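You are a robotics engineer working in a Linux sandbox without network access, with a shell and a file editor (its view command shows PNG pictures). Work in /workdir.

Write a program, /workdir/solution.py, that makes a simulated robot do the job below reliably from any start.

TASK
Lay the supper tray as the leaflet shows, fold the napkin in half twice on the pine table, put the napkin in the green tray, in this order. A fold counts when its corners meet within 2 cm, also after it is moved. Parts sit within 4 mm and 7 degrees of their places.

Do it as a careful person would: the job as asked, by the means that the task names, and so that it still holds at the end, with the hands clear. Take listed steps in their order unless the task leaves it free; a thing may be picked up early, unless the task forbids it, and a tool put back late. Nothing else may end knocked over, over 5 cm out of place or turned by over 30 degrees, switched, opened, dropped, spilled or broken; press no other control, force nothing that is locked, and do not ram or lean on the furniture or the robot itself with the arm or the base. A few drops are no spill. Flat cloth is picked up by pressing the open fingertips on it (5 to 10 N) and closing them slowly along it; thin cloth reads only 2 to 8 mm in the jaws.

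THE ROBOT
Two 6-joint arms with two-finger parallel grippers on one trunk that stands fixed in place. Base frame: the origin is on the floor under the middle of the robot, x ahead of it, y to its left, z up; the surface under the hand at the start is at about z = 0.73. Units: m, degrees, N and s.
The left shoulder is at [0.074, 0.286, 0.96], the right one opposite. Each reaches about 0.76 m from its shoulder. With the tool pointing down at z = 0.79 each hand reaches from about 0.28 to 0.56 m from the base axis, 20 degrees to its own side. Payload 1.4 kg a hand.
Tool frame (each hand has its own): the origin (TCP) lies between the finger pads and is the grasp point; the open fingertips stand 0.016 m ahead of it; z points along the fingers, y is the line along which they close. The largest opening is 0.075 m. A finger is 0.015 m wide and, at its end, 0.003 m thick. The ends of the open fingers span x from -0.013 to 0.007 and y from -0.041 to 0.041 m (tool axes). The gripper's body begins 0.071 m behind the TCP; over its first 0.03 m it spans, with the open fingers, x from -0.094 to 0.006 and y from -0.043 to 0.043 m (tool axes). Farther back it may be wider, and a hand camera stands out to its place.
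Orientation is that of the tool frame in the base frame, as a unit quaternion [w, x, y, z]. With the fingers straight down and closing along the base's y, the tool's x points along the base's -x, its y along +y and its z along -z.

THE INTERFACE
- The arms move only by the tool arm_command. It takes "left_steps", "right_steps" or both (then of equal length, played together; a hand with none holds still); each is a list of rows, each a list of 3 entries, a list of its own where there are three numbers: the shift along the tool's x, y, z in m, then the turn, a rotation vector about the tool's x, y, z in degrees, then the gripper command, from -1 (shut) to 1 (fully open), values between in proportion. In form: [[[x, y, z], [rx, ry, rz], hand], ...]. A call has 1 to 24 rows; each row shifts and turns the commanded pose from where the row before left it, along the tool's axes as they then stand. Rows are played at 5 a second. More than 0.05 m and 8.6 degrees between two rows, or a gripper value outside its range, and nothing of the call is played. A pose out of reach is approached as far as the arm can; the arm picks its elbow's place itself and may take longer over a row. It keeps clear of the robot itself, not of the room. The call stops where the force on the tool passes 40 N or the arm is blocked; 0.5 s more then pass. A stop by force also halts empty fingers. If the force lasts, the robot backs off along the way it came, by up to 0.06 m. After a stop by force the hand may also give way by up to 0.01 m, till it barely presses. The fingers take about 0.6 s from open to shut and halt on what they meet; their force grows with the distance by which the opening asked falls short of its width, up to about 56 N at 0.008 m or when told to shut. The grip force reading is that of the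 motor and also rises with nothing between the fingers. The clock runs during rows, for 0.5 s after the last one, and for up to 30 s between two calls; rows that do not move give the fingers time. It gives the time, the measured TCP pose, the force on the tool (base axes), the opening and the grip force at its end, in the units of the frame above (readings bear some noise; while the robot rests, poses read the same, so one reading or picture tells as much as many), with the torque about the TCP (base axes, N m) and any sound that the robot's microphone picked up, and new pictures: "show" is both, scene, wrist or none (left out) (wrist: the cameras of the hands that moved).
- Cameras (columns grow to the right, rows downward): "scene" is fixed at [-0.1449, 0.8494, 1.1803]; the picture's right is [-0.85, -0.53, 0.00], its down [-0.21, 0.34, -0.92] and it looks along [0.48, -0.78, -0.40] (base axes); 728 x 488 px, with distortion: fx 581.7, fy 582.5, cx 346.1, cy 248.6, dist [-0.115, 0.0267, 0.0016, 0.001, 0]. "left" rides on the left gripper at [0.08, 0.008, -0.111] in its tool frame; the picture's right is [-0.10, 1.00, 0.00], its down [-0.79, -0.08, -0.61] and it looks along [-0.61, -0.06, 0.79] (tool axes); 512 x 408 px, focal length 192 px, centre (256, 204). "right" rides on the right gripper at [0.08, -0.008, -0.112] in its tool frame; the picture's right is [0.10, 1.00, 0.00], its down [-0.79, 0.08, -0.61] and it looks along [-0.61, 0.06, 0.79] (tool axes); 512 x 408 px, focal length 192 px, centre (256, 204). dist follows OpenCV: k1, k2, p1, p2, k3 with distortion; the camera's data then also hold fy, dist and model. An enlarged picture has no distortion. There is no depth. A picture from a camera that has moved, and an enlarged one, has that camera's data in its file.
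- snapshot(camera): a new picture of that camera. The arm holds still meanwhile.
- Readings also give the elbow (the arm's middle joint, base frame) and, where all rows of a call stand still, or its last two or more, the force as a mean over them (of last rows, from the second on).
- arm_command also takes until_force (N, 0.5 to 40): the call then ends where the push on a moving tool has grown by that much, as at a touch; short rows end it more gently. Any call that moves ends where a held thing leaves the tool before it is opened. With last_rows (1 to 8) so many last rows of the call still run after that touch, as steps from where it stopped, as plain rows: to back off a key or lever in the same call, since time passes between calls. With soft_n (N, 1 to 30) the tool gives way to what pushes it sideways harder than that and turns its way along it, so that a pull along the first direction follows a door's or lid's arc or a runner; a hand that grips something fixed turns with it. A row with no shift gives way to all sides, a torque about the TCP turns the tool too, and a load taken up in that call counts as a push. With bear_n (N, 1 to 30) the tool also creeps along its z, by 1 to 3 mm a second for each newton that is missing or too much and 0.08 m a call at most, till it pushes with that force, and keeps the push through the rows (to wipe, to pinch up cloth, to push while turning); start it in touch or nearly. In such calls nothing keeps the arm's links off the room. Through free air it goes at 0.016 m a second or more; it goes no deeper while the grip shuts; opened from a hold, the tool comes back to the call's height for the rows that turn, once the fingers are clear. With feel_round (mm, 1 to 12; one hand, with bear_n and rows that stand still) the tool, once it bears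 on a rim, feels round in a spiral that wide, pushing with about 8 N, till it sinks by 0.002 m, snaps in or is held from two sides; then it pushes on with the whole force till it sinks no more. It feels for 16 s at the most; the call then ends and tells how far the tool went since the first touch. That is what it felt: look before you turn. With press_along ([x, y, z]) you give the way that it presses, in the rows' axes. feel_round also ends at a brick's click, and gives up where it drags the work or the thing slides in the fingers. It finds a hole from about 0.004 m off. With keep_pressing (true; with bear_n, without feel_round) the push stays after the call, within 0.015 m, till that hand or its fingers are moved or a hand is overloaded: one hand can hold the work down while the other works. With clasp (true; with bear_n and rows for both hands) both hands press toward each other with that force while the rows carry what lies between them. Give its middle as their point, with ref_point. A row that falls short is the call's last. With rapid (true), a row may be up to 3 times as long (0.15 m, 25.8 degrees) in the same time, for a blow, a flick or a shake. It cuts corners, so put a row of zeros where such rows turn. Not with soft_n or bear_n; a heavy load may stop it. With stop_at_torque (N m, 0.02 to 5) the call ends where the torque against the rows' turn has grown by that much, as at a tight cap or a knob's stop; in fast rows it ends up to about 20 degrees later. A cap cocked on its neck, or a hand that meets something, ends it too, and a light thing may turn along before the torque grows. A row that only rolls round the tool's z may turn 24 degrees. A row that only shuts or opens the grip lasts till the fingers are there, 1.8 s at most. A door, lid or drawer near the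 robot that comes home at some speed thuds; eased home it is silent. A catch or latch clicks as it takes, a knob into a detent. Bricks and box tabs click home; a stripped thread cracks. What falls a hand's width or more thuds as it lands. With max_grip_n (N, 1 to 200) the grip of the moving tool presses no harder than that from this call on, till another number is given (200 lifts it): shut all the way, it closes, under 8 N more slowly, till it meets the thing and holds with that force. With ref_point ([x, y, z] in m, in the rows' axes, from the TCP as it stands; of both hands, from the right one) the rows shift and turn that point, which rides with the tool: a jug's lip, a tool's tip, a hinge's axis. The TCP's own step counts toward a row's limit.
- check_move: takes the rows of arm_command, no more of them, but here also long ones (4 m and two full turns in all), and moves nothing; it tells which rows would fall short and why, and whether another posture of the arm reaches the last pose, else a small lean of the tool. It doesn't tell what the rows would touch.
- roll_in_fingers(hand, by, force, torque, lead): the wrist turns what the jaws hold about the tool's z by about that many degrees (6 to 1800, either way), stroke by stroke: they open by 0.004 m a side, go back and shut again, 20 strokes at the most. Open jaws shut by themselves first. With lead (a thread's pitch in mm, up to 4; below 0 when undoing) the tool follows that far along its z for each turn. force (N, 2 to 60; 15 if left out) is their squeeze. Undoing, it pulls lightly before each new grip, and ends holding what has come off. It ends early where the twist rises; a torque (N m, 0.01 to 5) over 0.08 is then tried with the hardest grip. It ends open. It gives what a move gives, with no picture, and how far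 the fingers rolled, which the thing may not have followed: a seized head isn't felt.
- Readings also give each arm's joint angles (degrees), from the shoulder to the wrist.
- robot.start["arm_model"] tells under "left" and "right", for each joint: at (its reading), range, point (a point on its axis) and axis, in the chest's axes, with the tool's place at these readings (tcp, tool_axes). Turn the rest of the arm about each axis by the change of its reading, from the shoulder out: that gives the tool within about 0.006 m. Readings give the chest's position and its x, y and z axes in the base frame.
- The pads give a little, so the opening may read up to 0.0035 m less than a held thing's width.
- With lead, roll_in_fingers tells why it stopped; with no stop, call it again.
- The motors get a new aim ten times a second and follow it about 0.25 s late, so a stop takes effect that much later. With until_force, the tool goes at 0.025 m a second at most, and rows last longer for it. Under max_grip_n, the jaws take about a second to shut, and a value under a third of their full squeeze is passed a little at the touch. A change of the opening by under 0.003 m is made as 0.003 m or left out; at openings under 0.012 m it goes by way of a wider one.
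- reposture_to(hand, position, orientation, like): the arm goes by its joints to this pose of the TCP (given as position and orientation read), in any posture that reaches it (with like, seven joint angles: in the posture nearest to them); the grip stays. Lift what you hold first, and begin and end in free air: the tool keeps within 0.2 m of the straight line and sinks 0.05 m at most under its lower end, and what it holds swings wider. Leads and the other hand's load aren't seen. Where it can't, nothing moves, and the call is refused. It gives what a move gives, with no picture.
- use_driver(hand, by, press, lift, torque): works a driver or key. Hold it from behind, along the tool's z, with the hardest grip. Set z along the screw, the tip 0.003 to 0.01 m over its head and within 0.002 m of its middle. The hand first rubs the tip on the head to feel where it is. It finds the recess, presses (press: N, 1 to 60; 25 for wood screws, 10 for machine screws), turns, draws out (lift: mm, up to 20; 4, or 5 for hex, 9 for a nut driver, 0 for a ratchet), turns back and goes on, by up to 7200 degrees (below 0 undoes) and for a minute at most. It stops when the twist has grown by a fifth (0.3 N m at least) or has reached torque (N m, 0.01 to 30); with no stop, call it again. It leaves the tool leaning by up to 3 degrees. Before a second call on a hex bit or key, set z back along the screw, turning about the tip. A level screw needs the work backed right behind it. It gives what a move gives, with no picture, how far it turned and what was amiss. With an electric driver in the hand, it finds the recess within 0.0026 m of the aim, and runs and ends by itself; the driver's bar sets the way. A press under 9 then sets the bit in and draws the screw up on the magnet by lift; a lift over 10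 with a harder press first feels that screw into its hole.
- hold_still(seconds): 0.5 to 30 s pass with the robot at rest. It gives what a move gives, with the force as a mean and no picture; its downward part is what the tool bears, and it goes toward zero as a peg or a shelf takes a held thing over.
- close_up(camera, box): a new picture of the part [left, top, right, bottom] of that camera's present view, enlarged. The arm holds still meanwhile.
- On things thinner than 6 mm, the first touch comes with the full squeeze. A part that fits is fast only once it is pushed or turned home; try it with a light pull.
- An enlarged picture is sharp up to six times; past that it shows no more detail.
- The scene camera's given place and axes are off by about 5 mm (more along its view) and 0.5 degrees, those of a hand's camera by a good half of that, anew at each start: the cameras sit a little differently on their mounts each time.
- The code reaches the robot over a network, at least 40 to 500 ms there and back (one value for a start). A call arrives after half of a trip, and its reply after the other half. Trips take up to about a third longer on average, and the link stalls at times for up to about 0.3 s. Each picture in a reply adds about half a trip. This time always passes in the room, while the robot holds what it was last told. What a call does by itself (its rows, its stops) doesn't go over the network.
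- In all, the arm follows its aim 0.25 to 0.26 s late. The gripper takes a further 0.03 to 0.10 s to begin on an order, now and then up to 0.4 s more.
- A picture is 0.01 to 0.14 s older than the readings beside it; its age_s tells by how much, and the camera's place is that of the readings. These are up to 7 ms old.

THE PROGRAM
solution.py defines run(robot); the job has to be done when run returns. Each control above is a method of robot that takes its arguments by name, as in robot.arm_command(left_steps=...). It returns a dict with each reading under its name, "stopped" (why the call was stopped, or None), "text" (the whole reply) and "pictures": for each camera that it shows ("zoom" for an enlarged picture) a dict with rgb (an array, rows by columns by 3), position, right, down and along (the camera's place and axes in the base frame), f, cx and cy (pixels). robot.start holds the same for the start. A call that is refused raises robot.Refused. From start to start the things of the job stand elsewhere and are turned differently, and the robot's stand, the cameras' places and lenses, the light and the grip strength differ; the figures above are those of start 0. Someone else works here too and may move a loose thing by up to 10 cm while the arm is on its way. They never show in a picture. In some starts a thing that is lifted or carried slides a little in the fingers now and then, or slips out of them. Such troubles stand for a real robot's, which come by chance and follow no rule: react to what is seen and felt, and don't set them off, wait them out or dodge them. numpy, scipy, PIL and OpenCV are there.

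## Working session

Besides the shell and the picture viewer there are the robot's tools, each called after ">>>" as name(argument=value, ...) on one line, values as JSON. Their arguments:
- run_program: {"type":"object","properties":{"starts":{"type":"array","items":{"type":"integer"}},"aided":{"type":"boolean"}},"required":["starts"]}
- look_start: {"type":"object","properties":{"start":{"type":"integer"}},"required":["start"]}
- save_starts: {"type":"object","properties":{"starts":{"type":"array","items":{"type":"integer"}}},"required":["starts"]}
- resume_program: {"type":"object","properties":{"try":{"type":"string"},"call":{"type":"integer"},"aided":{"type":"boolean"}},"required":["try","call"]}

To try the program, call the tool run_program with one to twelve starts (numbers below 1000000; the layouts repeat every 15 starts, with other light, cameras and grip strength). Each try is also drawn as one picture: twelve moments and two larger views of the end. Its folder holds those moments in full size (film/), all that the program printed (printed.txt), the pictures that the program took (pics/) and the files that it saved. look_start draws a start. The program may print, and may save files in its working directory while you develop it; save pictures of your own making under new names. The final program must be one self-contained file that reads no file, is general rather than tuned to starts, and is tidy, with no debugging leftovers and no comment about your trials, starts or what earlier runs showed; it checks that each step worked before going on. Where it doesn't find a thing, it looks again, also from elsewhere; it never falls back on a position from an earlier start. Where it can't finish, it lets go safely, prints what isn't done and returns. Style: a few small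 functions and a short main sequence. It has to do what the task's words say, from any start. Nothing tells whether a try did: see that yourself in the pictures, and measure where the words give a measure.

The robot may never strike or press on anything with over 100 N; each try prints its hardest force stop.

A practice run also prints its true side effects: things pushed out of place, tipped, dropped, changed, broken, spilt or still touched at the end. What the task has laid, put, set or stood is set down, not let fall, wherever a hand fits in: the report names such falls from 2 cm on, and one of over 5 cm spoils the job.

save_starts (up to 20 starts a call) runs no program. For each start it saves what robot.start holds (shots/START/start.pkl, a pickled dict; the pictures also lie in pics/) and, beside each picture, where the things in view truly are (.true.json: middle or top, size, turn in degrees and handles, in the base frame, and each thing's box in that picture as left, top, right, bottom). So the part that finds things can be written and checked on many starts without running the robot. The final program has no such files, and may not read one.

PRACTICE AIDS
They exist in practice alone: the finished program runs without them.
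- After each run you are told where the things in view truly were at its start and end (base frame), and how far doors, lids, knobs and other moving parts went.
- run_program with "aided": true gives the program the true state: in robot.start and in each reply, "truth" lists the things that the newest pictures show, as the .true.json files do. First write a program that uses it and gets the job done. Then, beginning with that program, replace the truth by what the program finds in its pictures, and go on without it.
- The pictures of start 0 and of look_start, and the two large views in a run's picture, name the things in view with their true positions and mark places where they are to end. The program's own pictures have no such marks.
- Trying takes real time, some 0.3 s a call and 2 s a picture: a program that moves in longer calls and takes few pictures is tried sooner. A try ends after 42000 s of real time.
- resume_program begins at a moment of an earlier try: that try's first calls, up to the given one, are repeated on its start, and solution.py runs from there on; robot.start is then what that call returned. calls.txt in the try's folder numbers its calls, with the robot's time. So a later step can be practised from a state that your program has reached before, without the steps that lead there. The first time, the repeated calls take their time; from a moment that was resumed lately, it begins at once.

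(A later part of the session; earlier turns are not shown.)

```bash
cd /workdir; cat src/d_moving.py src/e_survey.py src/f_finding.py
```

```text
# ---------------------------------------------------------------- moving

PLAY = np.radians(0.45)    # how far a joint at rest may lag behind its command


def row(begin, end, opening):
    step = np.linalg.inv(begin) @ end
    return [step[:3, 3].tolist(), np.degrees(turn_of(step[:3, :3])).tolist(),
            float(np.clip(2 * opening / WIDE - 1, -1, 1))]


def allowed(arm, path, opening):
    """Whether the arm can pass through these poses, with a little to spare toward the robot's body."""
    if min(map(arm.room, path)) < 1:
        return False
    readings = [arm.aim] + [arm.reading_for(shifted(target, (-0.005, 0, 0))) for target in path]
    steps = [row(a, b, opening) for a, b in zip(readings, readings[1:])]
    return "fall short" not in arm.robot.check_move(**{arm.hand + "_steps": steps})["text"]


def play(rows, **options):
    """Send each arm's rows of (reading, opening); the reply to the last call."""
    for first in range(0, max(map(len, rows.values())), 24):
        steps = {}
        for arm, own in rows.items():
            for reading, arm.asked in own[first:first + 24]:
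                steps.setdefault(arm.hand + "_steps", []).append(row(arm.aim, reading, arm.asked))
                arm.aim = reading
        reply = arm.robot.arm_command(**steps, **options)
        reply["stopped"] = reply["stopped"] or next((key for key in reply if "out of reach" in key), None)
        for arm in rows:
            arm.read(reply)
            jacobian = arm.chain.forward(arm.joints)[1]
            lag = np.clip(np.linalg.pinv(jacobian) @ difference(arm.reading, arm.aim), -PLAY, PLAY)
            if reply["stopped"]:
                arm.aim, arm.load = arm.reading, 0.0
            elif not arm.load:
                arm.aim = advanced(arm.reading, jacobian @ lag)
        if reply["stopped"]:
            break
    return reply


def move(paths, step=0.03, opening=None, **options):
    """Lead each arm through its poses, the arms in step with each other; the opening is for the last leg."""
    rows, stations = {arm: [(arm.aim, None)] for arm in paths}, list(zip(*paths.values()))
    for targets in stations:
        if min(arm.room(target) for arm, target in zip(paths, targets)) < 0:
            raise Failed("a pose is out of reach")
        legs = {arm: (rows[arm][-1][0], difference(rows[arm][-1][0], arm.reading_for(target)))
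                for arm, target in zip(paths, targets)}
        count = 1 + int(max(max(np.linalg.norm(way[:3]) / step, np.linalg.norm(way[3:]) / 0.14)
                            for _, way in legs.values()))
        for arm, (begin, way) in legs.items():
            jaws = opening if opening is not None and targets is stations[-1] else arm.asked
            rows[arm] += [(advanced(begin, way * (i + 1) / count), jaws) for i in range(count)]
    reply = play({arm: own[1:] for arm, own in rows.items()}, **options)
    if reply["stopped"] and "until_force" not in options:
        raise Failed(f"a move was stopped: {reply['stopped']}")
    return reply


def grip(arms, opening, count=1, **options):
    return play({arm: [(arm.aim, value) for value in np.linspace(arm.asked, opening, count + 1)[1:]]
                 for arm in arms}, **options)


def steer(targets):
    """A short move, reckoned from where the hands have got to, which makes up for the joints' friction."""
    errors = {arm: difference(arm.tool(), target) for arm, target in targets.items()}
    count = 1 + int(max(np.linalg.norm(error * [1, 1, 1, 0.1, 0.1, 0.1]) for error in errors.values()) / 0.007)
    reply = play({arm: [(advanced(arm.aim, error * (i + 1) / count), arm.asked) for i in range(count)]
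                  for arm, error in errors.items()})
    TRACE("steer", *[np.round(difference(t, a.tool())[:3] * 1e3, 1) for a, t in targets.items()])  # DEV
    if reply["stopped"]:
        raise Failed(f"a move was stopped: {reply['stopped']}")


def glance(arm, around=None):
    """A new picture from this hand: all of its view, or enlarged to just hold the points."""
    if around is None:
        return View(arm, arm.robot.snapshot(camera=arm.hand)["pictures"][arm.hand])
    lens = arm.robot.start["pictures"][arm.hand]
    size = np.array(lens["rgb"].shape[1::-1])
    local = apply(np.linalg.inv(arm.tool() @ arm.camera_in_tool()), around)
    pixels = lens["f"] * local[:, :2] / np.maximum(local[:, 2:], 1e-3) + [lens["cx"], lens["cy"]]
    low = np.clip(pixels.min(axis=0), 0, size - 64)
    box = np.r_[low, np.clip(pixels.max(axis=0), low + 64, size)]
    return View(arm, arm.robot.close_up(camera=arm.hand, box=[int(v) for v in box])["pictures"]["zoom"])


# ---------------------------------------------------------------- looking round

# Poses (x, y, z, yaw, tilt, roll) of the left and the right hand, well above all that stands on the table.
LOOKOUTS = [
    ((0.33, 0.28, 0.93, 0, -5, 0), (0.30, -0.28, 0.93, 0, -5, 0)),
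    ((0.38, 0.28, 0.90, 70, 5, 0), (0.36, -0.20, 0.88, -75, 10, 0)),
    ((0.35, -0.08, 0.90, -5, -5, -20), (0.45, -0.32, 0.93, 0, 0, 0)),
    ((0.40, 0.28, 0.88, -75, 15, 0), (0.38, -0.30, 0.88, 70, 15, 0)),
]
TRAYS = {"tray": ("red", TRAY_HALF, 0.008), "green tray": ("green", (GREEN_HALF, GREEN_HALF), 0.02)}


def lookout(x, y, z, *angles):
    return pose((x, y, z), pointing(*angles))


def find_tray(view, name, known):
    """Search the whole view for one of the trays; if its place is known, this tells the arm's errors."""
    estimate, (colour, half, height) = view.arm.estimate, TRAYS[name]
    masks = from_above(view, TABLE + height)
    score, x, y, yaw = best_match(masks[colour], ~masks[colour], masks["seen"], [rectangle(*half)], range(-40, 45, 8))
    TRACE("find", name, np.round([score, x, y, yaw], 3))  # DEV
    if score < 0.5:
        return False
    if not known:
        estimate.put(name, flat_pose(x, y, TABLE, yaw), [0.05, 0.05, 1e-4, 1e-4, 1e-4, 0.2])
    middle = view.pixels((x, y, TABLE))
    mean, _ = estimate.solve(lambda m: (view.pixels(estimate.get(name, m)[:3], view.camera(m)) - middle) / 4,
                             [view.arm.hand, name], estimate.mean, 99)
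    return fit(view, name, 0.014 if known else 0.025, mean=mean)


def find_wall(view):
    """Where the table ends to the right of the tray, counted from the tray's middle."""
    estimate, masks = view.arm.estimate, from_above(view)
    x, y = estimate.get("tray")[:2]
    rows, ys = np.abs(GRID[:, 0, 0] - x - 0.15) < 0.2, GRID[0, :, 1]
    bare = masks["wood"][rows].sum(axis=0) <= 0.25 * masks["seen"][rows].sum(axis=0)
    wall = ys[bare & (ys < y - TRAY_HALF[1] - 0.02)].max()
    TRACE("wall", wall - y)  # DEV
    return wall - y


def overview(arms):
    """The colour masks of the whole table, each half as the hand above it sees it."""
    estimate = arms[0].estimate
    x = max(estimate.get("tray")[0] - 0.02, 0.27)
    y = (estimate.get("tray")[1] + estimate.get("green tray")[1]) / 2
    reply = move({arm: [lookout(x, y + 0.15 * arm.side, 1.03, -8 * arm.side, 15)] for arm in arms},
                 step=0.04, opening=WIDE, show="wrist")
    views = [View(arm, reply["pictures"][arm.hand]) for arm in arms]
    for view, (nearer, farther) in zip(views[::-1], itertools.permutations(TRAYS)):
        if not fit(view, nearer, 0.012):
            find_tray(view, nearer, False)
        fit(view, farther, 0.012)
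    left, right = map(from_above, views)
    on_left = left["seen"] & ((GRID[..., 1] > y) | ~right["seen"])
    return {name: np.where(on_left, left[name], right[name]) for name in left if name != "rgb"}


def find_obstacles(estimate, masks):
    """Find the chopsticks' stand by its dark rails, and the leaflet by its lower edge."""
    ahead, left = np.moveaxis(GRID - estimate.get("tray")[:2], -1, 0)
    dark = masks["brown"] & (left > TRAY_HALF[1] + 0.01) & (ahead < 0.2)
    rails = [rectangle(0.014, 0.06), *(rectangle(0.035, 0.006) + (0, y) for y in (-0.063, 0.063))]
    score, x, y, yaw = best_match(dark, ~dark, masks["seen"], rails, range(-40, 41, 4))
    TRACE("stand", np.round([score, x, y, yaw], 3))  # DEV
    if score > 0.25:
        estimate.put("stand", flat_pose(x, y, TABLE, yaw), [0.01] * 6)
    paper = ndimage.binary_opening(masks["white"], iterations=3) & (ahead > 0.2)
    foot = paper & np.roll(masks["wood"] | masks["cloth"], 7, axis=0)
    depth, width = BOXES["leaflet"].half
    score, x, y, yaw = best_match(foot, ~foot, masks["seen"], [rectangle(0.005, width)], range(-30, 31, 2))
    TRACE("leaflet", np.round([score, x, y, yaw], 3))  # DEV
    if score > 0.25:
        estimate.put("leaflet", flat_pose(x, y, TABLE, yaw) @ pose((depth - 0.007, 0, 0)), [0.01] * 6)


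def survey(arms):
    """Look at the trays from several sides, which finds them and tells the arms' errors."""
    reply, known, walls, views = arms[0].robot.start, set(), [], {arm: [] for arm in arms}
    for poses in [None] + LOOKOUTS:
        if poses:
            reply = move({arm: [lookout(*p)] for arm, p in zip(arms, poses)}, show="wrist")
        for arm, nearest in zip(arms[::-1], TRAYS):
            view = View(arm, reply["pictures"][arm.hand])
            views[arm].append(view)
            for name in dict.fromkeys([nearest, "tray"]):
                if (name == nearest or name in known) and find_tray(view, name, name in known):
                    known.add(name)
            if nearest == "tray" and "tray" in known:
                walls.append(find_wall(view))
    for arm in arms:
        view = View(arm, reply["pictures"][arm.hand])
        view.rgb = np.mean([v.rgb for v in views[arm]], axis=0)
        fit_fingers(view)
    if len(known) < len(TRAYS):
        raise Failed("the trays were not found")
    arm.estimate.reset("wall", arm.estimate.get("tray")[1] + np.median(walls), [0.01])
    find_obstacles(arm.estimate, overview(arms))


# ---------------------------------------------------------------- finding a way

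HOVER = 0.05
CLEAR = TABLE + 0.11    # a hand at this height passes over all that stands on the table


def hand_points(opening):
    """Points all over the hand, in the tool's frame."""
    return np.concatenate([np.linspace(a, b, 5) for piece in gripper_pieces(opening) + WRIST
                           for a, b in itertools.combinations(np.array(piece), 2)])


def box_gaps(estimate, points, names):
    """How far each point stays from the nearest of these boxes."""
    gaps = np.ones(len(points))
    for name in estimate.slots.keys() & names:
        local, box = apply(np.linalg.inv(estimate.where(name)), points), BOXES[name]
        beside = (np.abs(local[:, :2] - np.outer(local[:, 2], (box.slope, 0))) - box.half).max(axis=1)
        gaps = np.minimum(gaps, np.maximum(beside, local[:, 2] - box.height))
    return gaps


def clearance(estimate, points, but=None):
    """How far the points stay from the wall, the leaflet and the vessels."""
    gaps = [points[:, 1].min() - estimate.get("wall")[0], box_gaps(estimate, points, ["leaflet"]).min()]
    for name in VESSELS.keys() & estimate.slots.keys() - {but}:
        x, y, z = (points - estimate.get(name)[:3]).T
        gaps.append(np.maximum(np.hypot(x, y) - VESSELS[name].radius, z - VESSELS[name].height).min())
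    return min(gaps)


def plan_way(arm, begin, end, points, heights, load=None):
    """The lowest, and then the straightest, way on which these points of the tool pass the other things."""
    def gap(frame):
        return clearance(arm.estimate, apply(frame, points), load)

    way = (end - begin)[:3, 3]
    halfway = arm.tool((arm.joints_for(begin)[0] + arm.joints_for(end)[0]) / 2)[:3, :3]
    asides = sorted(np.linspace(-0.12, 0.12, 13), key=abs)
    for height, aside, share in itertools.product(heights, asides, (0.5, 0.25, 0.75)):
        bend = pose(begin[:3, 3] + share * way + aside * unit(np.cross(UP, way)), halfway)
        if load:
            bend[:3, :3] = advanced(begin, share * difference(begin, end))[:3, :3]
        path = [shifted(frame, height * UP) for frame in (begin, bend, end)]
        needed = min(0.012, gap(path[0]) - 0.002, gap(path[2]) - 0.002)
        if all(gap(advanced(a, part * difference(a, b))) > needed for a, b in zip(path, path[1:])
               for part in np.linspace(0, 1, 9)) and allowed(arm, path, arm.opening):
            TRACE("way", height, share, round(aside, 2), round(needed, 3))  # DEV
            return path
    raise Failed("there is no free way for the hand")


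def travel(arm, target, opening):
    """Take the empty hand up, across and down to a pose."""
    begin, end = (shifted(frame, max(0, CLEAR - frame[2, 3]) * UP) for frame in (arm.tool(), target))
    path = plan_way(arm, begin, end, hand_points(max(opening, arm.opening)), (0, -0.02))
    move({arm: path + [target] * (not np.allclose(path[-1], target))}, opening=opening)


def overlook(arm, point, distance=0.32):
    """A pose from which the hand's camera has the point in the middle of its free view."""
    yaw = yaw_of(point - arm.chain.points[0])
    sight = arm.mount[:3, 3] + distance * np.array([-0.2, 0, 0.98])
    targets = [pose(point - pointing(yaw, tilt) @ sight, pointing(yaw, tilt)) for tilt in range(-10, 46, 5)]
    return max(targets, key=lambda target: min(arm.room(target), 25))


# ---------------------------------------------------------------- finding the tableware

# How uncertain the place and the lean of a thing are.
STANDING = [0.02, 0.02, 0.0005, 0.01, 0.01]
PERCHED = [0.01, 0.01, 0.003, 0.08, 0.08]
# Places to look at, in the tray's frame.
SEARCHED = [(0.17, 0, 0), (0.29, 0, 0), (0, 0.3, 0), (0.2, 0.15, 0), (0, 0.15, 0), (0, 0, 0)]


def place_of(estimate, name):
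    return estimate.where("tray") @ pose(PLACES[name])


def spot_vessel(view, name):
    """The place with the best round rim of the right size and colour."""
    vessel = VESSELS[name]
    masks = from_above(view, TABLE + vessel.height)
    dx, dy = np.gradient(cv2.GaussianBlur(np.log(masks["rgb"] + 10), (0, 0), 0.8), axis=(0, 1))
    grain = np.sum((dx + 1j * dy) ** 2, axis=2) / (np.sum(dx ** 2 + dy ** 2, axis=2) + 0.003) * masks["seen"]
    cells = np.add.outer(np.arange(-30, 31), 1j * np.arange(-30, 31)) * CELL
    ring = np.exp(-((np.abs(cells) - vessel.radius) / CELL) ** 2)
    roundness = signal.fftconvolve(grain, ring * np.exp(-2j * np.angle(cells)) / ring.sum(), "same").real
    colour, napkin = (cv2.GaussianBlur(np.float32(masks[key]), (0, 0), 0.7 * vessel.radius / CELL)
                      for key in (vessel.colour, "blue"))
    reached = np.linalg.norm(GRID - view.arm.chain.points[0, :2], axis=2) < 0.72
    score = roundness * np.minimum(colour / (0.1 if vessel.colour == "navy" else 0.3), 1) * (napkin < 0.2) * reached
    cell = np.unravel_index(score.argmax(), score.shape)
    TRACE("spot", name, round(score[cell], 2), round(colour[cell], 2), GRID[cell])  # DEV
    return flat_pose(*GRID[cell]) if score[cell] > 0.35 else None


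def spot_stick(view, name):
    """The pose of the best pale line, other than the one that the other chopstick makes."""
    estimate, height = view.arm.estimate, TABLE + STAND_TOP + STICK_THICK / 2
    masks = from_above(view, height)
    pale = np.log(masks["rgb"].min(axis=2) + 10)
    ridge = cv2.morphologyEx(pale, cv2.MORPH_TOPHAT, np.ones((7, 7))) > 0.16
    ridge &= ~ndimage.binary_closing(masks["blue"], iterations=5)
    for other in set(STICKS) & estimate.slots.keys() - {name}:
        local = np.abs((GRID - estimate.get(other)[:2]) @ estimate.where(other)[:2, :2])
        ridge &= (local[..., 0] > 0.007) | (local[..., 1] > STICK_HALF + 0.01)
    ground = masks["wood"] | masks["brown"] | masks["red"] | masks["blue"]
    score, x, y, yaw = best_match(ridge, ground, masks["seen"], [rectangle(0.002, STICK_HALF)], range(-50, 51, 2))
    TRACE("spot", name, np.round([score, x, y, yaw], 3))  # DEV
    return flat_pose(x, y, height, yaw) if score > 0.3 else None


def look(arm, reply=None):
    """The reply's picture, or else a new one; the trays in it tell the arm's present errors."""
    view = View(arm, reply["pictures"][arm.hand]) if reply else glance(arm)
    for name in TRAYS:
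        fit(view, name, 0.007)
    return view


def measure(arm, name, frame):
    """Find a thing close to where it is expected, in an enlarged picture."""
    over_tray = np.all(np.abs(apply(np.linalg.inv(arm.estimate.where("tray")), frame[:3, 3])[:2]) < np.add(TRAY_HALF, 0.02))
    if name in VESSELS:
        arm.estimate.put(name, frame, (PERCHED if over_tray else STANDING) + [1e-4])
    else:
        arm.estimate.put(name, frame, [0.02, 0.02, 0.001, 0.015, 1e-4, 0.1])
    view = glance(arm, np.concatenate([apply(frame, BODIES[name]) + margin for margin in circle(0.015, 4)]))
    return fit(view, name, *((0.008, 0.6) if name in VESSELS else (0.005, 0.72)))


def find(view, name):
    """Search the whole view for a piece of tableware."""
    frame = (spot_vessel if name in VESSELS else spot_stick)(view, name)
    return frame is not None and measure(view.arm, name, frame)


def search(arm, names):
    """Look where the things were seen last, and then from elsewhere, till they are found."""
    estimate, missing = arm.estimate, list(names)
    tray = estimate.where("tray")
    points = [estimate.get(name)[:3] for name in names if name in estimate.slots]
    for x, y, _ in points + list(apply(tray, SEARCHED if names[0] in VESSELS else SEARCHED[2:])):
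        travel(arm, overlook(arm, np.array([max(x, 0.28), max(y, tray[1, 3] - 0.03), TABLE])), WIDE)
        view = look(arm)
        missing = [name for name in missing if not find(view, name)]
        if not missing:
            return
    raise Failed(f"the {missing[0]} was not found")
```

```bash
cd /workdir; cat src/g_laying.py src/h_touch.py
```

```text
# ---------------------------------------------------------------- laying the tray

def holds(name):
    """Ways to hold a thing, as the tilt and the tool's pose in the thing's frame."""
    if name in STICKS:
        return [(tilt, tips_at(np.array([0, -0.012 * side, -0.003]), pointing(90 * side, tilt)))
                for side in (1, -1) for tilt in (0, -10, 10, -20, 20)]
    vessel, tilts = VESSELS[name], (0, 10, 20, 30, 35, 40, 45, 50)
    if 2 * vessel.radius < WIDE:
        return [(tilt, pose((-0.002, 0, 0.7 * vessel.height + 0.006), pointing(0, tilt))) for tilt in tilts]
    return [(tilt, tips_at(np.array([0.0002 * tilt - 0.005, side * (vessel.radius - 0.005), vessel.height - 0.015]),
                           pointing(0, tilt, -11 * side))) for side in (1, -1) for tilt in tilts]


def plan_grip(arm, name, opening):
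    """The tool's poses, in the thing's frame, to take it where it is and to put it on its place."""
    estimate, plans = arm.estimate, []
    # A vessel may be turned about its upright; a chopstick rolls about its length to suit the jaws.
    angles = np.arange(-135, 136, 15) if name in VESSELS else np.arange(0, 26, 5)
    spins = [pose(rotation=turn(np.radians(angle) * np.eye(3)[2 if name in VESSELS else 1])) for angle in angles]
    ends = level(estimate.where(name)), place_of(estimate, name)
    hands = hand_points(opening), hand_points(OPENINGS[name][2])

    def cost(tool, hand):
        gap = clearance(estimate, apply(tool, hand), name)
        room = min(arm.room(tool), arm.room(shifted(tool, HOVER * UP))) if gap > 0.003 else -1
        return 0.01 / min(gap, 0.02) + 8 / min(room, 35) if room > 2 else np.inf

    @functools.cache
    def free(end, spin, hold):
        return allowed(arm, [ends[end] @ spins[spin] @ holds(name)[hold][1]], opening)

    turning = np.abs(np.subtract.outer(angles, angles)) / 300 if name in VESSELS else np.add.outer(angles, angles) / 30
    for k, (tilt, hold) in enumerate(holds(name)):
        costs = np.add.outer(*([cost(end @ spin @ hold, hand) for spin in spins] for end, hand in zip(ends, hands)))
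        plans += [(costs[i, j] + turning[i, j] + abs(tilt) / 50, i, j, k)
                  for i, j in np.argwhere(np.isfinite(costs)) if abs(angles[i] - angles[j]) < 170]
    for _, i, j, k in sorted(plans):
        if free(0, i, k) and free(1, j, k):
            TRACE("plan", name, round(_, 2), "tilt", holds(name)[k][0], "spins", angles[i], angles[j])  # DEV
            return spins[i] @ holds(name)[k][1], spins[j] @ holds(name)[k][1]
    raise Failed(f"the {name} can't be reached")


def holding(arm):
    return arm.asked < 0.001 < arm.opening


def pick_up(arm, name, hold, opening):
    """Close in on a thing, looking once more just before the fingers reach it, and take it."""
    estimate = arm.estimate

    def above(height):
        return shifted(level(estimate.where(name)) @ hold, height * UP)

    travel(arm, above(HOVER), opening)
    look(arm)
    for heights in ([0.03], [0.012, 0.0]):
        if not measure(arm, name, level(estimate.where(name))):
            raise Failed(f"the {name} is no longer there")
        for height in heights:
            steer({arm: above(height)})
    TRACE("picture", arm, name)  # DEV
    if np.linalg.norm(difference(arm.tool(), above(0))[:3]) > 0.006:
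        raise Failed(f"the fingers did not get round the {name}")
    grip([arm], 0.0, 4, max_grip_n=30)
    if not holding(arm):
        raise Failed(f"the fingers missed the {name}")


def set_down(arm, name, hold):
    """Carry a thing to its place, see how it lies in the fingers, and lower it till it all but touches."""
    estimate = arm.estimate
    points = np.r_[hand_points(arm.opening), apply(np.linalg.inv(hold), BODIES[name])]
    path = plan_way(arm, arm.tool(), place_of(estimate, name) @ hold, points, (0.026, 0.045, 0.08), name)
    move({arm: path[:1]}, step=0.008)
    move({arm: path[1:]}, step=0.02)
    for heights in ([0.02, 0.015], [0.011, 0.007, 0.004, 0.0015 if name in STICKS else 0]):
        look(arm)
        if measure(arm, name, arm.tool() @ np.linalg.inv(hold)):
            hold = np.linalg.inv(estimate.where(name)) @ arm.tool()
        TRACE("error", arm, name)  # DEV
        for height in heights:
            steer({arm: shifted(place_of(estimate, name) @ hold, height * UP)})
    TRACE("picture", arm, name)  # DEV
    grip([arm], OPENINGS[name][2], 2)
    steer({arm: shifted(arm.tool(), HOVER * UP)})


def let_go(arm):
    """Lower what the hand holds till it touches down, open the fingers and raise the hand."""
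    if holding(arm):
        for _ in range(3):
            grip([arm], 0.0, 20, bear_n=3)
        grip([arm], min(WIDE, arm.opening + 0.012), 2)
    if arm.tool()[2, 3] < CLEAR:
        play({arm: [(shifted(arm.aim, height * UP), arm.asked) for height in np.linspace(0.01, 0.06, 6)]})


def in_place(estimate, name):
    off = np.linalg.inv(place_of(estimate, name)) @ estimate.where(name)
    TRACE("off", name, np.round(off[:3, 3] * 1e3, 1), round(lean_of(off), 1))  # DEV
    if name in VESSELS:    # a vessel that stands level near its ring stands in it
        return np.linalg.norm(off[:3, 3]) < 0.005 and lean_of(off) < 3.5
    return np.linalg.norm(off[:2, 3]) < 0.0027 and abs(yaw_of(off[:3, 0])) < 4


def lay(arm, name):
    """Put a thing on its place, trying again till it is seen to sit there."""
    estimate, seen = arm.estimate, name in arm.estimate.slots
    for _ in range(6):
        if not seen:
            search(arm, [name])
        if in_place(estimate, name):
            return
        beside = name in STICKS and np.linalg.norm(difference(estimate.where(name), place_of(estimate, name))[:3]) < 0.04
        opening = OPENINGS[name][2 if beside else 0]
        try:
            take, put = plan_grip(arm, name, opening)
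            pick_up(arm, name, take, opening)
            set_down(arm, name, put)
            look(arm)
            seen = measure(arm, name, place_of(estimate, name))
        except Failed as trouble:
            print(f"Trying the {name} again: {trouble}")
            let_go(arm)
            seen = False
    raise Failed(f"the {name} is not in its place")


def lay_tray(arm):
    search(arm, list(VESSELS))
    for name in PLACES:
        lay(arm, name)
        TRACE("FINAL")  # DEV
        TRACE("error", arm, name)  # DEV


# ---------------------------------------------------------------- touching the cloth

STIFFNESS = np.array([80, 80, 80, 11, 10, 10])    # of the joints, in N m for each radian


def tip(arm):
    return apply(arm.tool(), (0, 0, TIP))


def bearing(arm, target, force):
    """The command under which the fingertips, held up at this pose, press straight down with that force."""
    joints = arm.joints_for(target)[0]
    jacobian = arm.chain.forward(joints + arm.estimate.get(arm.hand)[:6])[1]
    torques = jacobian.T @ np.r_[-force * UP, np.cross(TIP * target[:3, 2], -force * UP)]
    return arm.chain.forward(joints + torques / STIFFNESS)[0]


def stroke(plans, **options):
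    """Lead each arm through its rows of (pose, opening, downward force)."""
    if min(arm.room(target) for arm, plan in plans.items() for target, _, _ in plan) < 0:
        raise Failed("a pose is out of reach")
    for arm, plan in plans.items():
        arm.load = max(arm.load, *(force for _, _, force in plan))
    reply = play({arm: [(bearing(arm, target, force), opening) for target, opening, force in plan]
                  for arm, plan in plans.items()}, **options)
    if reply["stopped"]:
        raise Failed(f"a stroke was stopped: {reply['stopped']}")
    for arm, plan in plans.items():
        arm.load = plan[-1][2]
    return reply


def feel_height(arm, height):
    """Take in that the fingertips rest this high above the table."""
    def residuals(mean):
        return (apply(arm.tool(mean=mean), (0, 0, TIP))[2:] - TABLE - height) / 0.0006
    arm.estimate.update(residuals, [arm.hand, arm.slack], 12)


def reaching(arm, points, choices, opening):
    """The first of these tool axes that takes the fingertips to all the points with ease, or else the best."""
    body = hand_points(opening)
    body = body[body[:, 2] < -0.03]

    def ease_of(target):
        placed = apply(target, body)
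        gap = min(clearance(arm.estimate, placed), box_gaps(arm.estimate, placed, BOXES).min(),
                  placed[:, 2].min() - TABLE)
        return min(arm.room(target) / 22, gap / 0.01, 1)

    merits = []
    for axes in choices:
        merits.append(min(ease_of(tips_at(point, axes)) for point in points))
        if merits[-1] == 1:
            break
    TRACE("reaching", arm.hand, int(np.argmax(merits)), round(max(merits), 2))  # DEV
    if max(merits) < 0.1:
        raise Failed("the napkin is out of reach")
    return choices[np.argmax(merits)]


def hover(targets, opening):
    """Bring the hands above these poses; what each sees from there."""
    reply = move({arm: [shifted(target, height * UP) for height in (0.07, HOVER) if height == HOVER or all(
        other.room(shifted(own, height * UP)) > 0 for other, own in targets.items())]
                  for arm, target in targets.items()}, opening=opening, show="wrist")
    return {arm: look(arm, reply) for arm in targets}


def press(targets, force):
    """Set the fingertips down at these poses and let them bear on the table."""
    move({arm: [shifted(target, 0.022 * UP)] for arm, target in targets.items()}, step=0.02, max_grip_n=200)
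    stages = list(zip((0.012, 0.005, 0, 0, 0, 0), np.array([0, 0, 0, 1, 2, 3]) * force / 3))
    stroke({arm: [(shifted(target, height * UP), arm.asked, load) for height, load in stages]
            for arm, target in targets.items()})
    TRACE("drift", "press", targets)  # DEV


def ease_off(targets, *heights):
    """Take the load off the fingertips, which press at these poses, and raise them."""
    TRACE("drift", "ease", targets)  # DEV
    stroke({arm: [(target, arm.asked, arm.load / 2)]
            + [(shifted(target, height * UP), arm.asked, 0) for height in (0, *heights)]
            for arm, target in targets.items()})


def shut(arms, height, **options):
    """Shut the jaws on the gathered cloth, with the fingertips clear of the table so that they draw no more in."""
    if max(abs(tip(arm)[2] - TABLE - height) for arm in arms) > 0.0015:
        steer({arm: shifted(arm.tool(), (TABLE + height - tip(arm)[2]) * UP) for arm in arms})
    reply = grip(arms, 0.0, 4, **options)
    TRACE("HELD", [round(a.opening * 1e3, 1) for a in arms], [float(round((tip(a)[2] - TABLE) * 1e3, 1)) for a in arms])  # DEV
    return reply


def check_held(arms, least=0.0004):
    if min(arm.opening for arm in arms) < least:
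        raise Failed("the napkin is not in the fingers")
```

```bash
cd /workdir; cat src/i_napkin.py src/j_folding.py
```

```text
# ---------------------------------------------------------------- spreading the napkin

# The napkin's corners in its own frame: far left, near left, near right, far right.
SQUARE = np.pad(rectangle(1, 1), ((0, 0), (0, 1)))


def cloth_points(masks, frame):
    """The points that the napkin covers, in a frame that lies on it or near it."""
    blue = ndimage.binary_opening(masks["cloth"])
    patches = ndimage.label(ndimage.binary_dilation(blue, iterations=5))[0]
    nearness = np.exp(-np.sum((GRID[blue] - frame[:2, 3]) ** 2, axis=1) / 0.2 ** 2)
    if nearness.sum() < 100:
        raise Failed("the napkin is not in sight")
    blue &= patches == np.bincount(patches[blue], nearness).argmax()
    striped = ndimage.binary_dilation(blue, np.ones((1, 9))) & (masks["cloth"] | masks["white"])
    return (GRID[striped] - frame[:2, 3]) @ frame[:2, :2]


def find_napkin(arms, near=None):
    """The napkin's frame, its corners, and which of those lie clear of other things."""
    estimate = arms[0].estimate
    if near is None:
        near = (estimate.get("tray") + estimate.get("green tray"))[:3] / 2 + 0.12 * AHEAD
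    points = cloth_points(overview(arms), pose(near))
    yaw = (cv2.minAreaRect(np.float32(points))[2] + 45) % 90 - 45
    farthest = (points @ apply(flat_pose(0, 0, 0, yaw), SQUARE)[:, :2].T).argmax(axis=0)
    corners = np.c_[points[farthest] + near[:2], np.full(4, TABLE)] + 0.003 * SQUARE    # blur rounds them off
    clear = box_gaps(estimate, corners + 0.01 * UP, ["green tray", "stand"]) > 0.003
    TRACE("corners", corners, clear)  # DEV
    return corners, clear


def frame_of(corners, model, weights=(1, 1, 1, 1)):
    """The level frame in which the model's corners come nearest to these."""
    middles = [np.average(points, axis=0, weights=weights) for points in (corners, model)]
    seen, own = ((points - middle) @ (1, 1j, 0) for points, middle in zip((corners, model), middles))
    return flat_pose(*middles[0], np.angle(np.sum(weights * seen * own.conj()), deg=True)) @ pose(-middles[1])


def free_place(estimate, half, gaps, wish, stiffness):
    """The frame near the wish where a rectangle best keeps these gaps, and by how much it beats the wish."""
    def cost(middles, yaw):
        total = (middles - wish[:2, 3]) ** 2 @ stiffness + (0.0009 * yaw) ** 2
        total += 0.2 * np.maximum(middles[:, 0] - 0.56, 0) ** 2
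        for name in gaps.keys() & estimate.slots.keys():
            other = estimate.where(name)
            axes = np.c_[flat_pose(0, 0, 0, yaw)[:2, :2], other[:2, :2]]
            apart = np.abs((middles - other[:2, 3]) @ axes) - np.abs(axes.T @ axes) @ np.r_[half, BOXES[name].half]
            total += np.maximum(gaps[name] - apart.max(axis=1), 0) ** 2
        return np.sqrt(total.min()), *middles[total.argmin()], yaw

    nearby = GRID[np.abs(GRID - wish[:2, 3]).max(axis=2) < 0.15]
    least, x, y, yaw = min(cost(nearby, yaw) for yaw in range(-20, 21))
    return flat_pose(x, y, TABLE, yaw), cost(wish[None, :2, 3], yaw_of(wish[:3, 0]))[0] - least


def pull(ways):
    """Press each hand's fingertips on the cloth at one point and draw it to the other."""
    axes = {}
    for arm, ends in ways.items():
        yaw = yaw_of(ends[1] - arm.chain.points[0])
        axes[arm] = reaching(arm, [*ends, *(ends + HOVER * UP)],
                             [pointing(yaw, tilt) for tilt in range(15, 46, 5)], 0.014)
    starts = {arm: tips_at(ends[0] + CLOTH * UP, axes[arm]) for arm, ends in ways.items()}
    # The soft joints trail by some millimetres. Going ahead before going aside clears the tray's corner.
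    shifts = {arm: end - begin + 0.004 * unit(end - begin) for arm, (begin, end) in ways.items()}
    shares = np.linspace(0, 1, 3 + int(max(map(np.linalg.norm, shifts.values())) / 0.008))[1:]
    hover(starts, 0.014)
    press(starts, 5)
    stroke({arm: [(shifted(starts[arm], shift * share ** np.array([0.8, 1.5, 1])), arm.asked, 5) for share in shares]
            for arm, shift in shifts.items()})
    ease_off({arm: shifted(starts[arm], shift) for arm, shift in shifts.items()}, 0.008, 0.025, HOVER)


def spread_napkin(arms):
    """Draw the napkin flat and clear of the other things; its frame."""
    estimate, model = arms[0].estimate, SQUARE * NAPKIN / 2
    gaps = {"green tray": 0.018, "tray": 0.002, "stand": 0.014, "leaflet": 0.012}
    for pulls_left in range(8, -1, -1):
        corners, clear = find_napkin(arms)
        frame = frame_of(corners, model, clear + 0.05)
        place, gain = free_place(estimate, model[0, :2], gaps, frame, (0.002, 0.002))
        slack, *pair = max((clear[i] * clear[j] * (np.linalg.norm(model[i] - model[j])
                                                   - np.linalg.norm(corners[i] - corners[j])), i, j)
                           for i, j in itertools.product((0, 1), (2, 3)))
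        TRACE("NOTE spread", np.round(difference(frame, place)[[0, 1, 5]] * [1e3, 1e3, 57.3]), "gain", round(gain * 1e3), "slack", round(slack * 1e3), pair)  # DEV
        if not pulls_left or (slack < 0.016 and gain < 0.005):
            return frame
        if slack > 0.016:
            inward = -0.028 * SQUARE[pair]
            begins, ends = corners[pair] + inward @ frame[:3, :3].T, apply(place, model[pair] + inward)
        else:
            lead = 0.06 if (place - frame)[0, 3] > -0.005 else -0.04
            spots = np.array([(lead, 0.09, 0), (lead, -0.12, 0)])
            begins, ends = apply(frame, spots), apply(place, spots)
        pull({arm: np.array(way) for arm, way in zip(arms, zip(begins, ends))})


# ---------------------------------------------------------------- folding the napkin

def extent(values):
    if len(values) < 10:
        raise Failed("the napkin's edge is not in sight")
    return np.quantile(values, (0.002, 0.998))


def side_of(view, frame):
    """Of the napkin's side at this frame's origin: where it begins and ends along x, and where it lies along y."""
    x, y = cloth_points(from_above(view), frame).T
    outward = y * view.arm.side
    near, far = extent(x[(outward < -0.02) & (outward > -0.06)])
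    TRACE("side", view.arm.hand, round(near * 1e3), round(far * 1e3))  # DEV
    return near, far, view.arm.side * extent(outward[np.abs(x) < 0.03])[1]


def pinch_fold_line(arms, frame):
    """Pinch up a ridge across the napkin's middle, one hand at each side; the hands' axes."""
    wide, narrow, force, inset = 0.053, 0.022, 9, 0.016
    sides = {arm: frame @ pose((0, arm.side * NAPKIN / 2, 0)) for arm in arms}
    spots = {arm: apply(side, (0, -arm.side * inset, CLOTH)) for arm, side in sides.items()}
    axes = {arm: reaching(arm, [spot, spot + HOVER * UP],
                          [frame[:3, :3] @ pointing(-arm.side * yaw, tilt)
                           for yaw in (90, 82, 74) for tilt in range(5, 36, 5)], wide) for arm, spot in spots.items()}
    targets = {}
    for arm, view in hover({arm: tips_at(spots[arm], axes[arm]) for arm in arms}, wide).items():
        near, far, edge = side_of(view, sides[arm])
        if abs(far - near - NAPKIN) > 0.016 or abs(edge) > 0.025:
            raise Failed("the napkin does not lie flat under the hands")
        sides[arm] = sides[arm] @ pose(((near + far) / 2 + 0.0015, edge, 0))
        targets[arm] = tips_at(apply(sides[arm], (0, -arm.side * inset, CLOTH)), axes[arm])
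    press(targets, force)
    for arm in arms:
        feel_height(arm, CLOTH)
    rub(targets, narrow)
    TRACE("napkin", "gathered")  # DEV
    ease_off(targets, 0.004, 0.008)
    reply = shut(arms, 0.006, show="wrist")
    TRACE("napkin", "pinched")  # DEV
    halves = [side_of(look(arm, reply), pose(tip(arm) + arm.side * inset * frame[:3, 1], frame[:3, :3]))[:2]
              for arm in arms]
    if np.abs(np.abs(halves) - (NAPKIN / 2 - RIDGE)).max() > 0.008:
        grip(arms, narrow)
        press(targets, force)
        rub(targets, 0.064)
        ease_off(targets, 0.01, 0.03)
        raise Failed("the ridge is not in the napkin's middle")
    check_held(arms)
    return {arm: frame[:3, :3].T @ axes[arm] for arm in arms}


RIDGE = 0.018


def rub(targets, opening):
    """Slowly close or open the fingers while they press at these poses."""
    stroke({arm: [(target, width, arm.load) for width in np.linspace(arm.asked, opening, 7)[1:]]
            for arm, target in targets.items()})


def fold_across(arms):
    """The first fold: lift the napkin by its middle line and lay it down with both halves trailing."""
    estimate = arms[0].estimate
    frame = spread_napkin(arms)
    gaps = {"green tray": 0.05, "tray": 0.022, "stand": 0.025, "leaflet": 0.005}
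    wish = flat_pose(estimate.get("tray")[0] + 0.22, -0.125)
    place = free_place(estimate, (0.1, NAPKIN / 2), gaps, wish, (0.002, 0.01))[0]
    TRACE("NOTE strip", np.round(place[:2, 3] - [estimate.get("tray")[0], 0], 3), round(yaw_of(place[:3, 0])))  # DEV
    axes = pinch_fold_line(arms, frame)
    half = np.linalg.norm(tip(arms[0]) - tip(arms[1])) / 2 + 0.001
    hem = apply(place, np.linspace((0.1, -half, 0.005), (0.1, half, 0.005), 9))
    run = np.clip(box_gaps(estimate, hem + 0.05 * UP, ["leaflet"]).min() - 0.045, 0, 0.04)

    def station(arm, base, x, height, lean):
        point = apply(base, (x, arm.side * half, height))
        leans = sorted(range(0, 61, 5), key=lambda other: abs(other - lean))
        return tips_at(point, reaching(arm, [point], [base[:3, :3] @ leaned(axes[arm], AHEAD, a) for a in leans], 0))

    move({arm: [shifted(arm.tool(), 0.04 * UP), station(arm, frame, 0, 0.175, 10),
                station(arm, place, 0.1 + run, 0.17, 40)] for arm in arms}, step=0.02)
    check_held(arms)
    way = [(0.09 + run, 0.15, 40), (0.0, 0.10, 40), (-0.062, 0.03, 25), (-0.09, 0.012, 25)]
    move({arm: [station(arm, place, *stop) for stop in way] for arm in arms}, step=0.02)
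    check_held(arms)
    move({arm: [shifted(arm.tool(), (-0.002, 0, 0.004))] for arm in arms}, opening=0.016)
    move({arm: [shifted(arm.tool(), by) for by in ((-0.006, 0, 0.025), (0, 0, 0.075))] for arm in arms}, step=0.015)
    return place[:3, 3]


def scoop_end(arm, end):
    """Gather both layers at this frame's origin: one finger holds them down, the other sweeps in from the table."""
    wide, narrow, force, depth = 0.048, 0.022, 6, 0.044
    axes = reaching(arm, [apply(end, (0, -0.02, height)) for height in (0, HOVER)],
                    [end[:3, :3] @ pointing(yaw, tilt) for yaw in (0, 8, 16) for tilt in (20, 25, 30, 35)], wide)

    def sweep(opening):
        rolled = leaned(axes, -end[:3, 1], np.degrees(2 * CLOTH / (opening + 0.005)))
        return finger_at(apply(end, (0, -depth, 2 * CLOTH)), rolled, -end[:3, 1], opening)

    x, y = cloth_points(from_above(hover({arm: sweep(wide)}, wide)[arm]), end).T
    end = end @ pose((0, extent(y[np.abs(x) < 0.02])[1], 0))
    TRACE("NOTE end", round(extent(y[np.abs(x) < 0.02])[1] * 1e3))  # DEV
    press({arm: sweep(wide)}, force)
    feel_height(arm, CLOTH)
    TRACE("tips", arm)  # DEV
    stroke({arm: [(sweep(opening), opening, force) for opening in np.linspace(wide, narrow, 8)[1:]]})
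    ease_off({arm: sweep(narrow)}, 0.004)
    shut([arm], 0.005)
    TRACE("tips", arm)  # DEV
    TRACE("napkin", "scooped")  # DEV
    check_held([arm], 0.0021)
    return axes


def fold_along(arms, near):
    """The second fold: roll the strip's left end over to its right end, low above the cloth, and stroke it out."""
    left, right = arms
    corners = find_napkin(arms, near)[0]
    TRACE("napkin", "FOLD1")  # DEV
    strip = frame_of(corners, SQUARE * NAPKIN * (0.25, 0.5, 0), np.array([1, 0.2, 0.2, 1]))
    move({left: [lookout(0.34, 0.32, 0.93, -20, 10)]})
    axes = scoop_end(right, strip @ pose((0, NAPKIN / 2, 0)))
    end = strip @ pose((0, -NAPKIN / 2, 0))
    last = reaching(right, [apply(end, (0, y, 0.01)) for y in (-0.01, 0.04)],
                    [end[:3, :3] @ pointing(0, tilt) for tilt in (20, 25, 30, 15)], 0.016)

    def station(y, height):
        share = np.interp(y, (0.12, 0.25), (1, 0))
        return tips_at(apply(end, (0, y, height)), turn(share * turn_of(last @ axes.T)) @ axes)

    reply = move({right: [station(y, height) for y, height in ((0.277, 0.032), (0.242, 0.045), (0.12, 0.045), (0.08, 0.045))]},
                 step=0.012, show="wrist")
    check_held([right])
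    x, y = cloth_points(from_above(look(right, reply)), end).T
    TRACE("NOTE right end", round(extent(y[np.abs(x) < 0.03])[0] * 1e3))  # DEV
    end = end @ pose((0, np.clip(extent(y[np.abs(x) < 0.03])[0], -0.03, 0.03), 0))
    TRACE("scene", apply(end, (0, 0.08, 0)), 0.14)  # DEV
    move({right: [station(0.056, 0.045), station(0.044, 0.018)]}, step=0.012, show="wrist")
    TRACE("napkin", "down")  # DEV
    move({right: [station(0.042, 0.013)]}, step=0.006, opening=0.016)
    move({right: [station(-0.012, 0.011), station(-0.012, 0.05), station(0.03, 0.10)]}, step=0.012, show="wrist")
    TRACE("scene", apply(end, (0, 0.08, 0)), 0.14)  # DEV
    TRACE("napkin", "swept")  # DEV
    return apply(end, (0, NAPKIN / 4, 0))


def take_by_fold(arm, edge):
    """Slide one finger under the fold at this frame's origin and shut the other on it; the hand's axes."""
    wide, force, outward = 0.035, 1.5, edge[:3, 1]
    axes = reaching(arm, [apply(edge, (0, -0.03, height)) for height in (0.014, 0.014 + HOVER)],
                    [edge[:3, :3] @ leaned(pointing(0, tilt), -LEFT, lean)
                     for lean in (42, 47) for tilt in range(10, 36, 5)], wide)

    def below(y, opening=wide):
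        return finger_at(apply(edge, (0, y, 0.002)), axes, outward, opening)

    view = hover({arm: below(0.012)}, wide)[arm]
    x, y = cloth_points(from_above(view, TABLE + 0.008), edge).T
    fold = extent(y[np.abs(x) < 0.012])[1]
    TRACE("NOTE edge", round(fold * 1e3))  # DEV
    press({arm: below(fold + 0.012)}, force)
    stroke({arm: [(below(fold + y), wide, force) for y in np.linspace(0.012, -0.014, 5)[1:]]})
    TRACE("tips", arm)  # DEV
    stroke({arm: [(below(fold - 0.014, wide * share), wide * share, force * share) for share in np.linspace(1, 0, 7)[1:]]})
    TRACE("tips", arm)  # DEV
    TRACE("HELD", round(arm.opening * 1e3, 1))  # DEV
    TRACE("napkin", "held")  # DEV
    check_held([arm])
    return edge[:3, :3].T @ axes


def put_away(arms, near):
    """Take the folded napkin by its last fold, draw it over the green tray's rim and lay it down inside."""
    left, right = arms
    corners = find_napkin(arms, near)[0]
    TRACE("napkin", "FOLD2")  # DEV
    move({right: [lookout(0.33, -0.36, 0.93, 20, 5)]})
    axes = take_by_fold(left, frame_of(corners, SQUARE * NAPKIN / 4) @ pose((0, NAPKIN / 4, 0)))
    green = left.estimate.where("green tray")

    def station(y, height, raised):
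        point = apply(green, (0, y, height))
        choices = [green[:3, :3] @ leaned(axes, LEFT, raised + more) for more in range(0, 41, 5)]
        return tips_at(point, reaching(left, [point], choices, 0.016))

    way = [(-0.17, 0.075, 0), (-0.07, 0.065, 0), (0, 0.055, 0), (0.066, 0.04, 12), (0.07, 0.025, 17)]
    move({left: [shifted(left.tool(), (0, 0.01, 0.04))] + [station(*stop) for stop in way]}, step=0.016)
    check_held([left])
    grip([left], 0.016, 2)
    move({left: [station(0.1, 0.07, 17), station(0.08, 0.13, 30)]}, step=0.02)
    find_napkin(arms, green[:3, 3])
    TRACE("scene", green[:3, 3], 0.14)  # DEV
    TRACE("napkin", "TRAY")  # DEV
```

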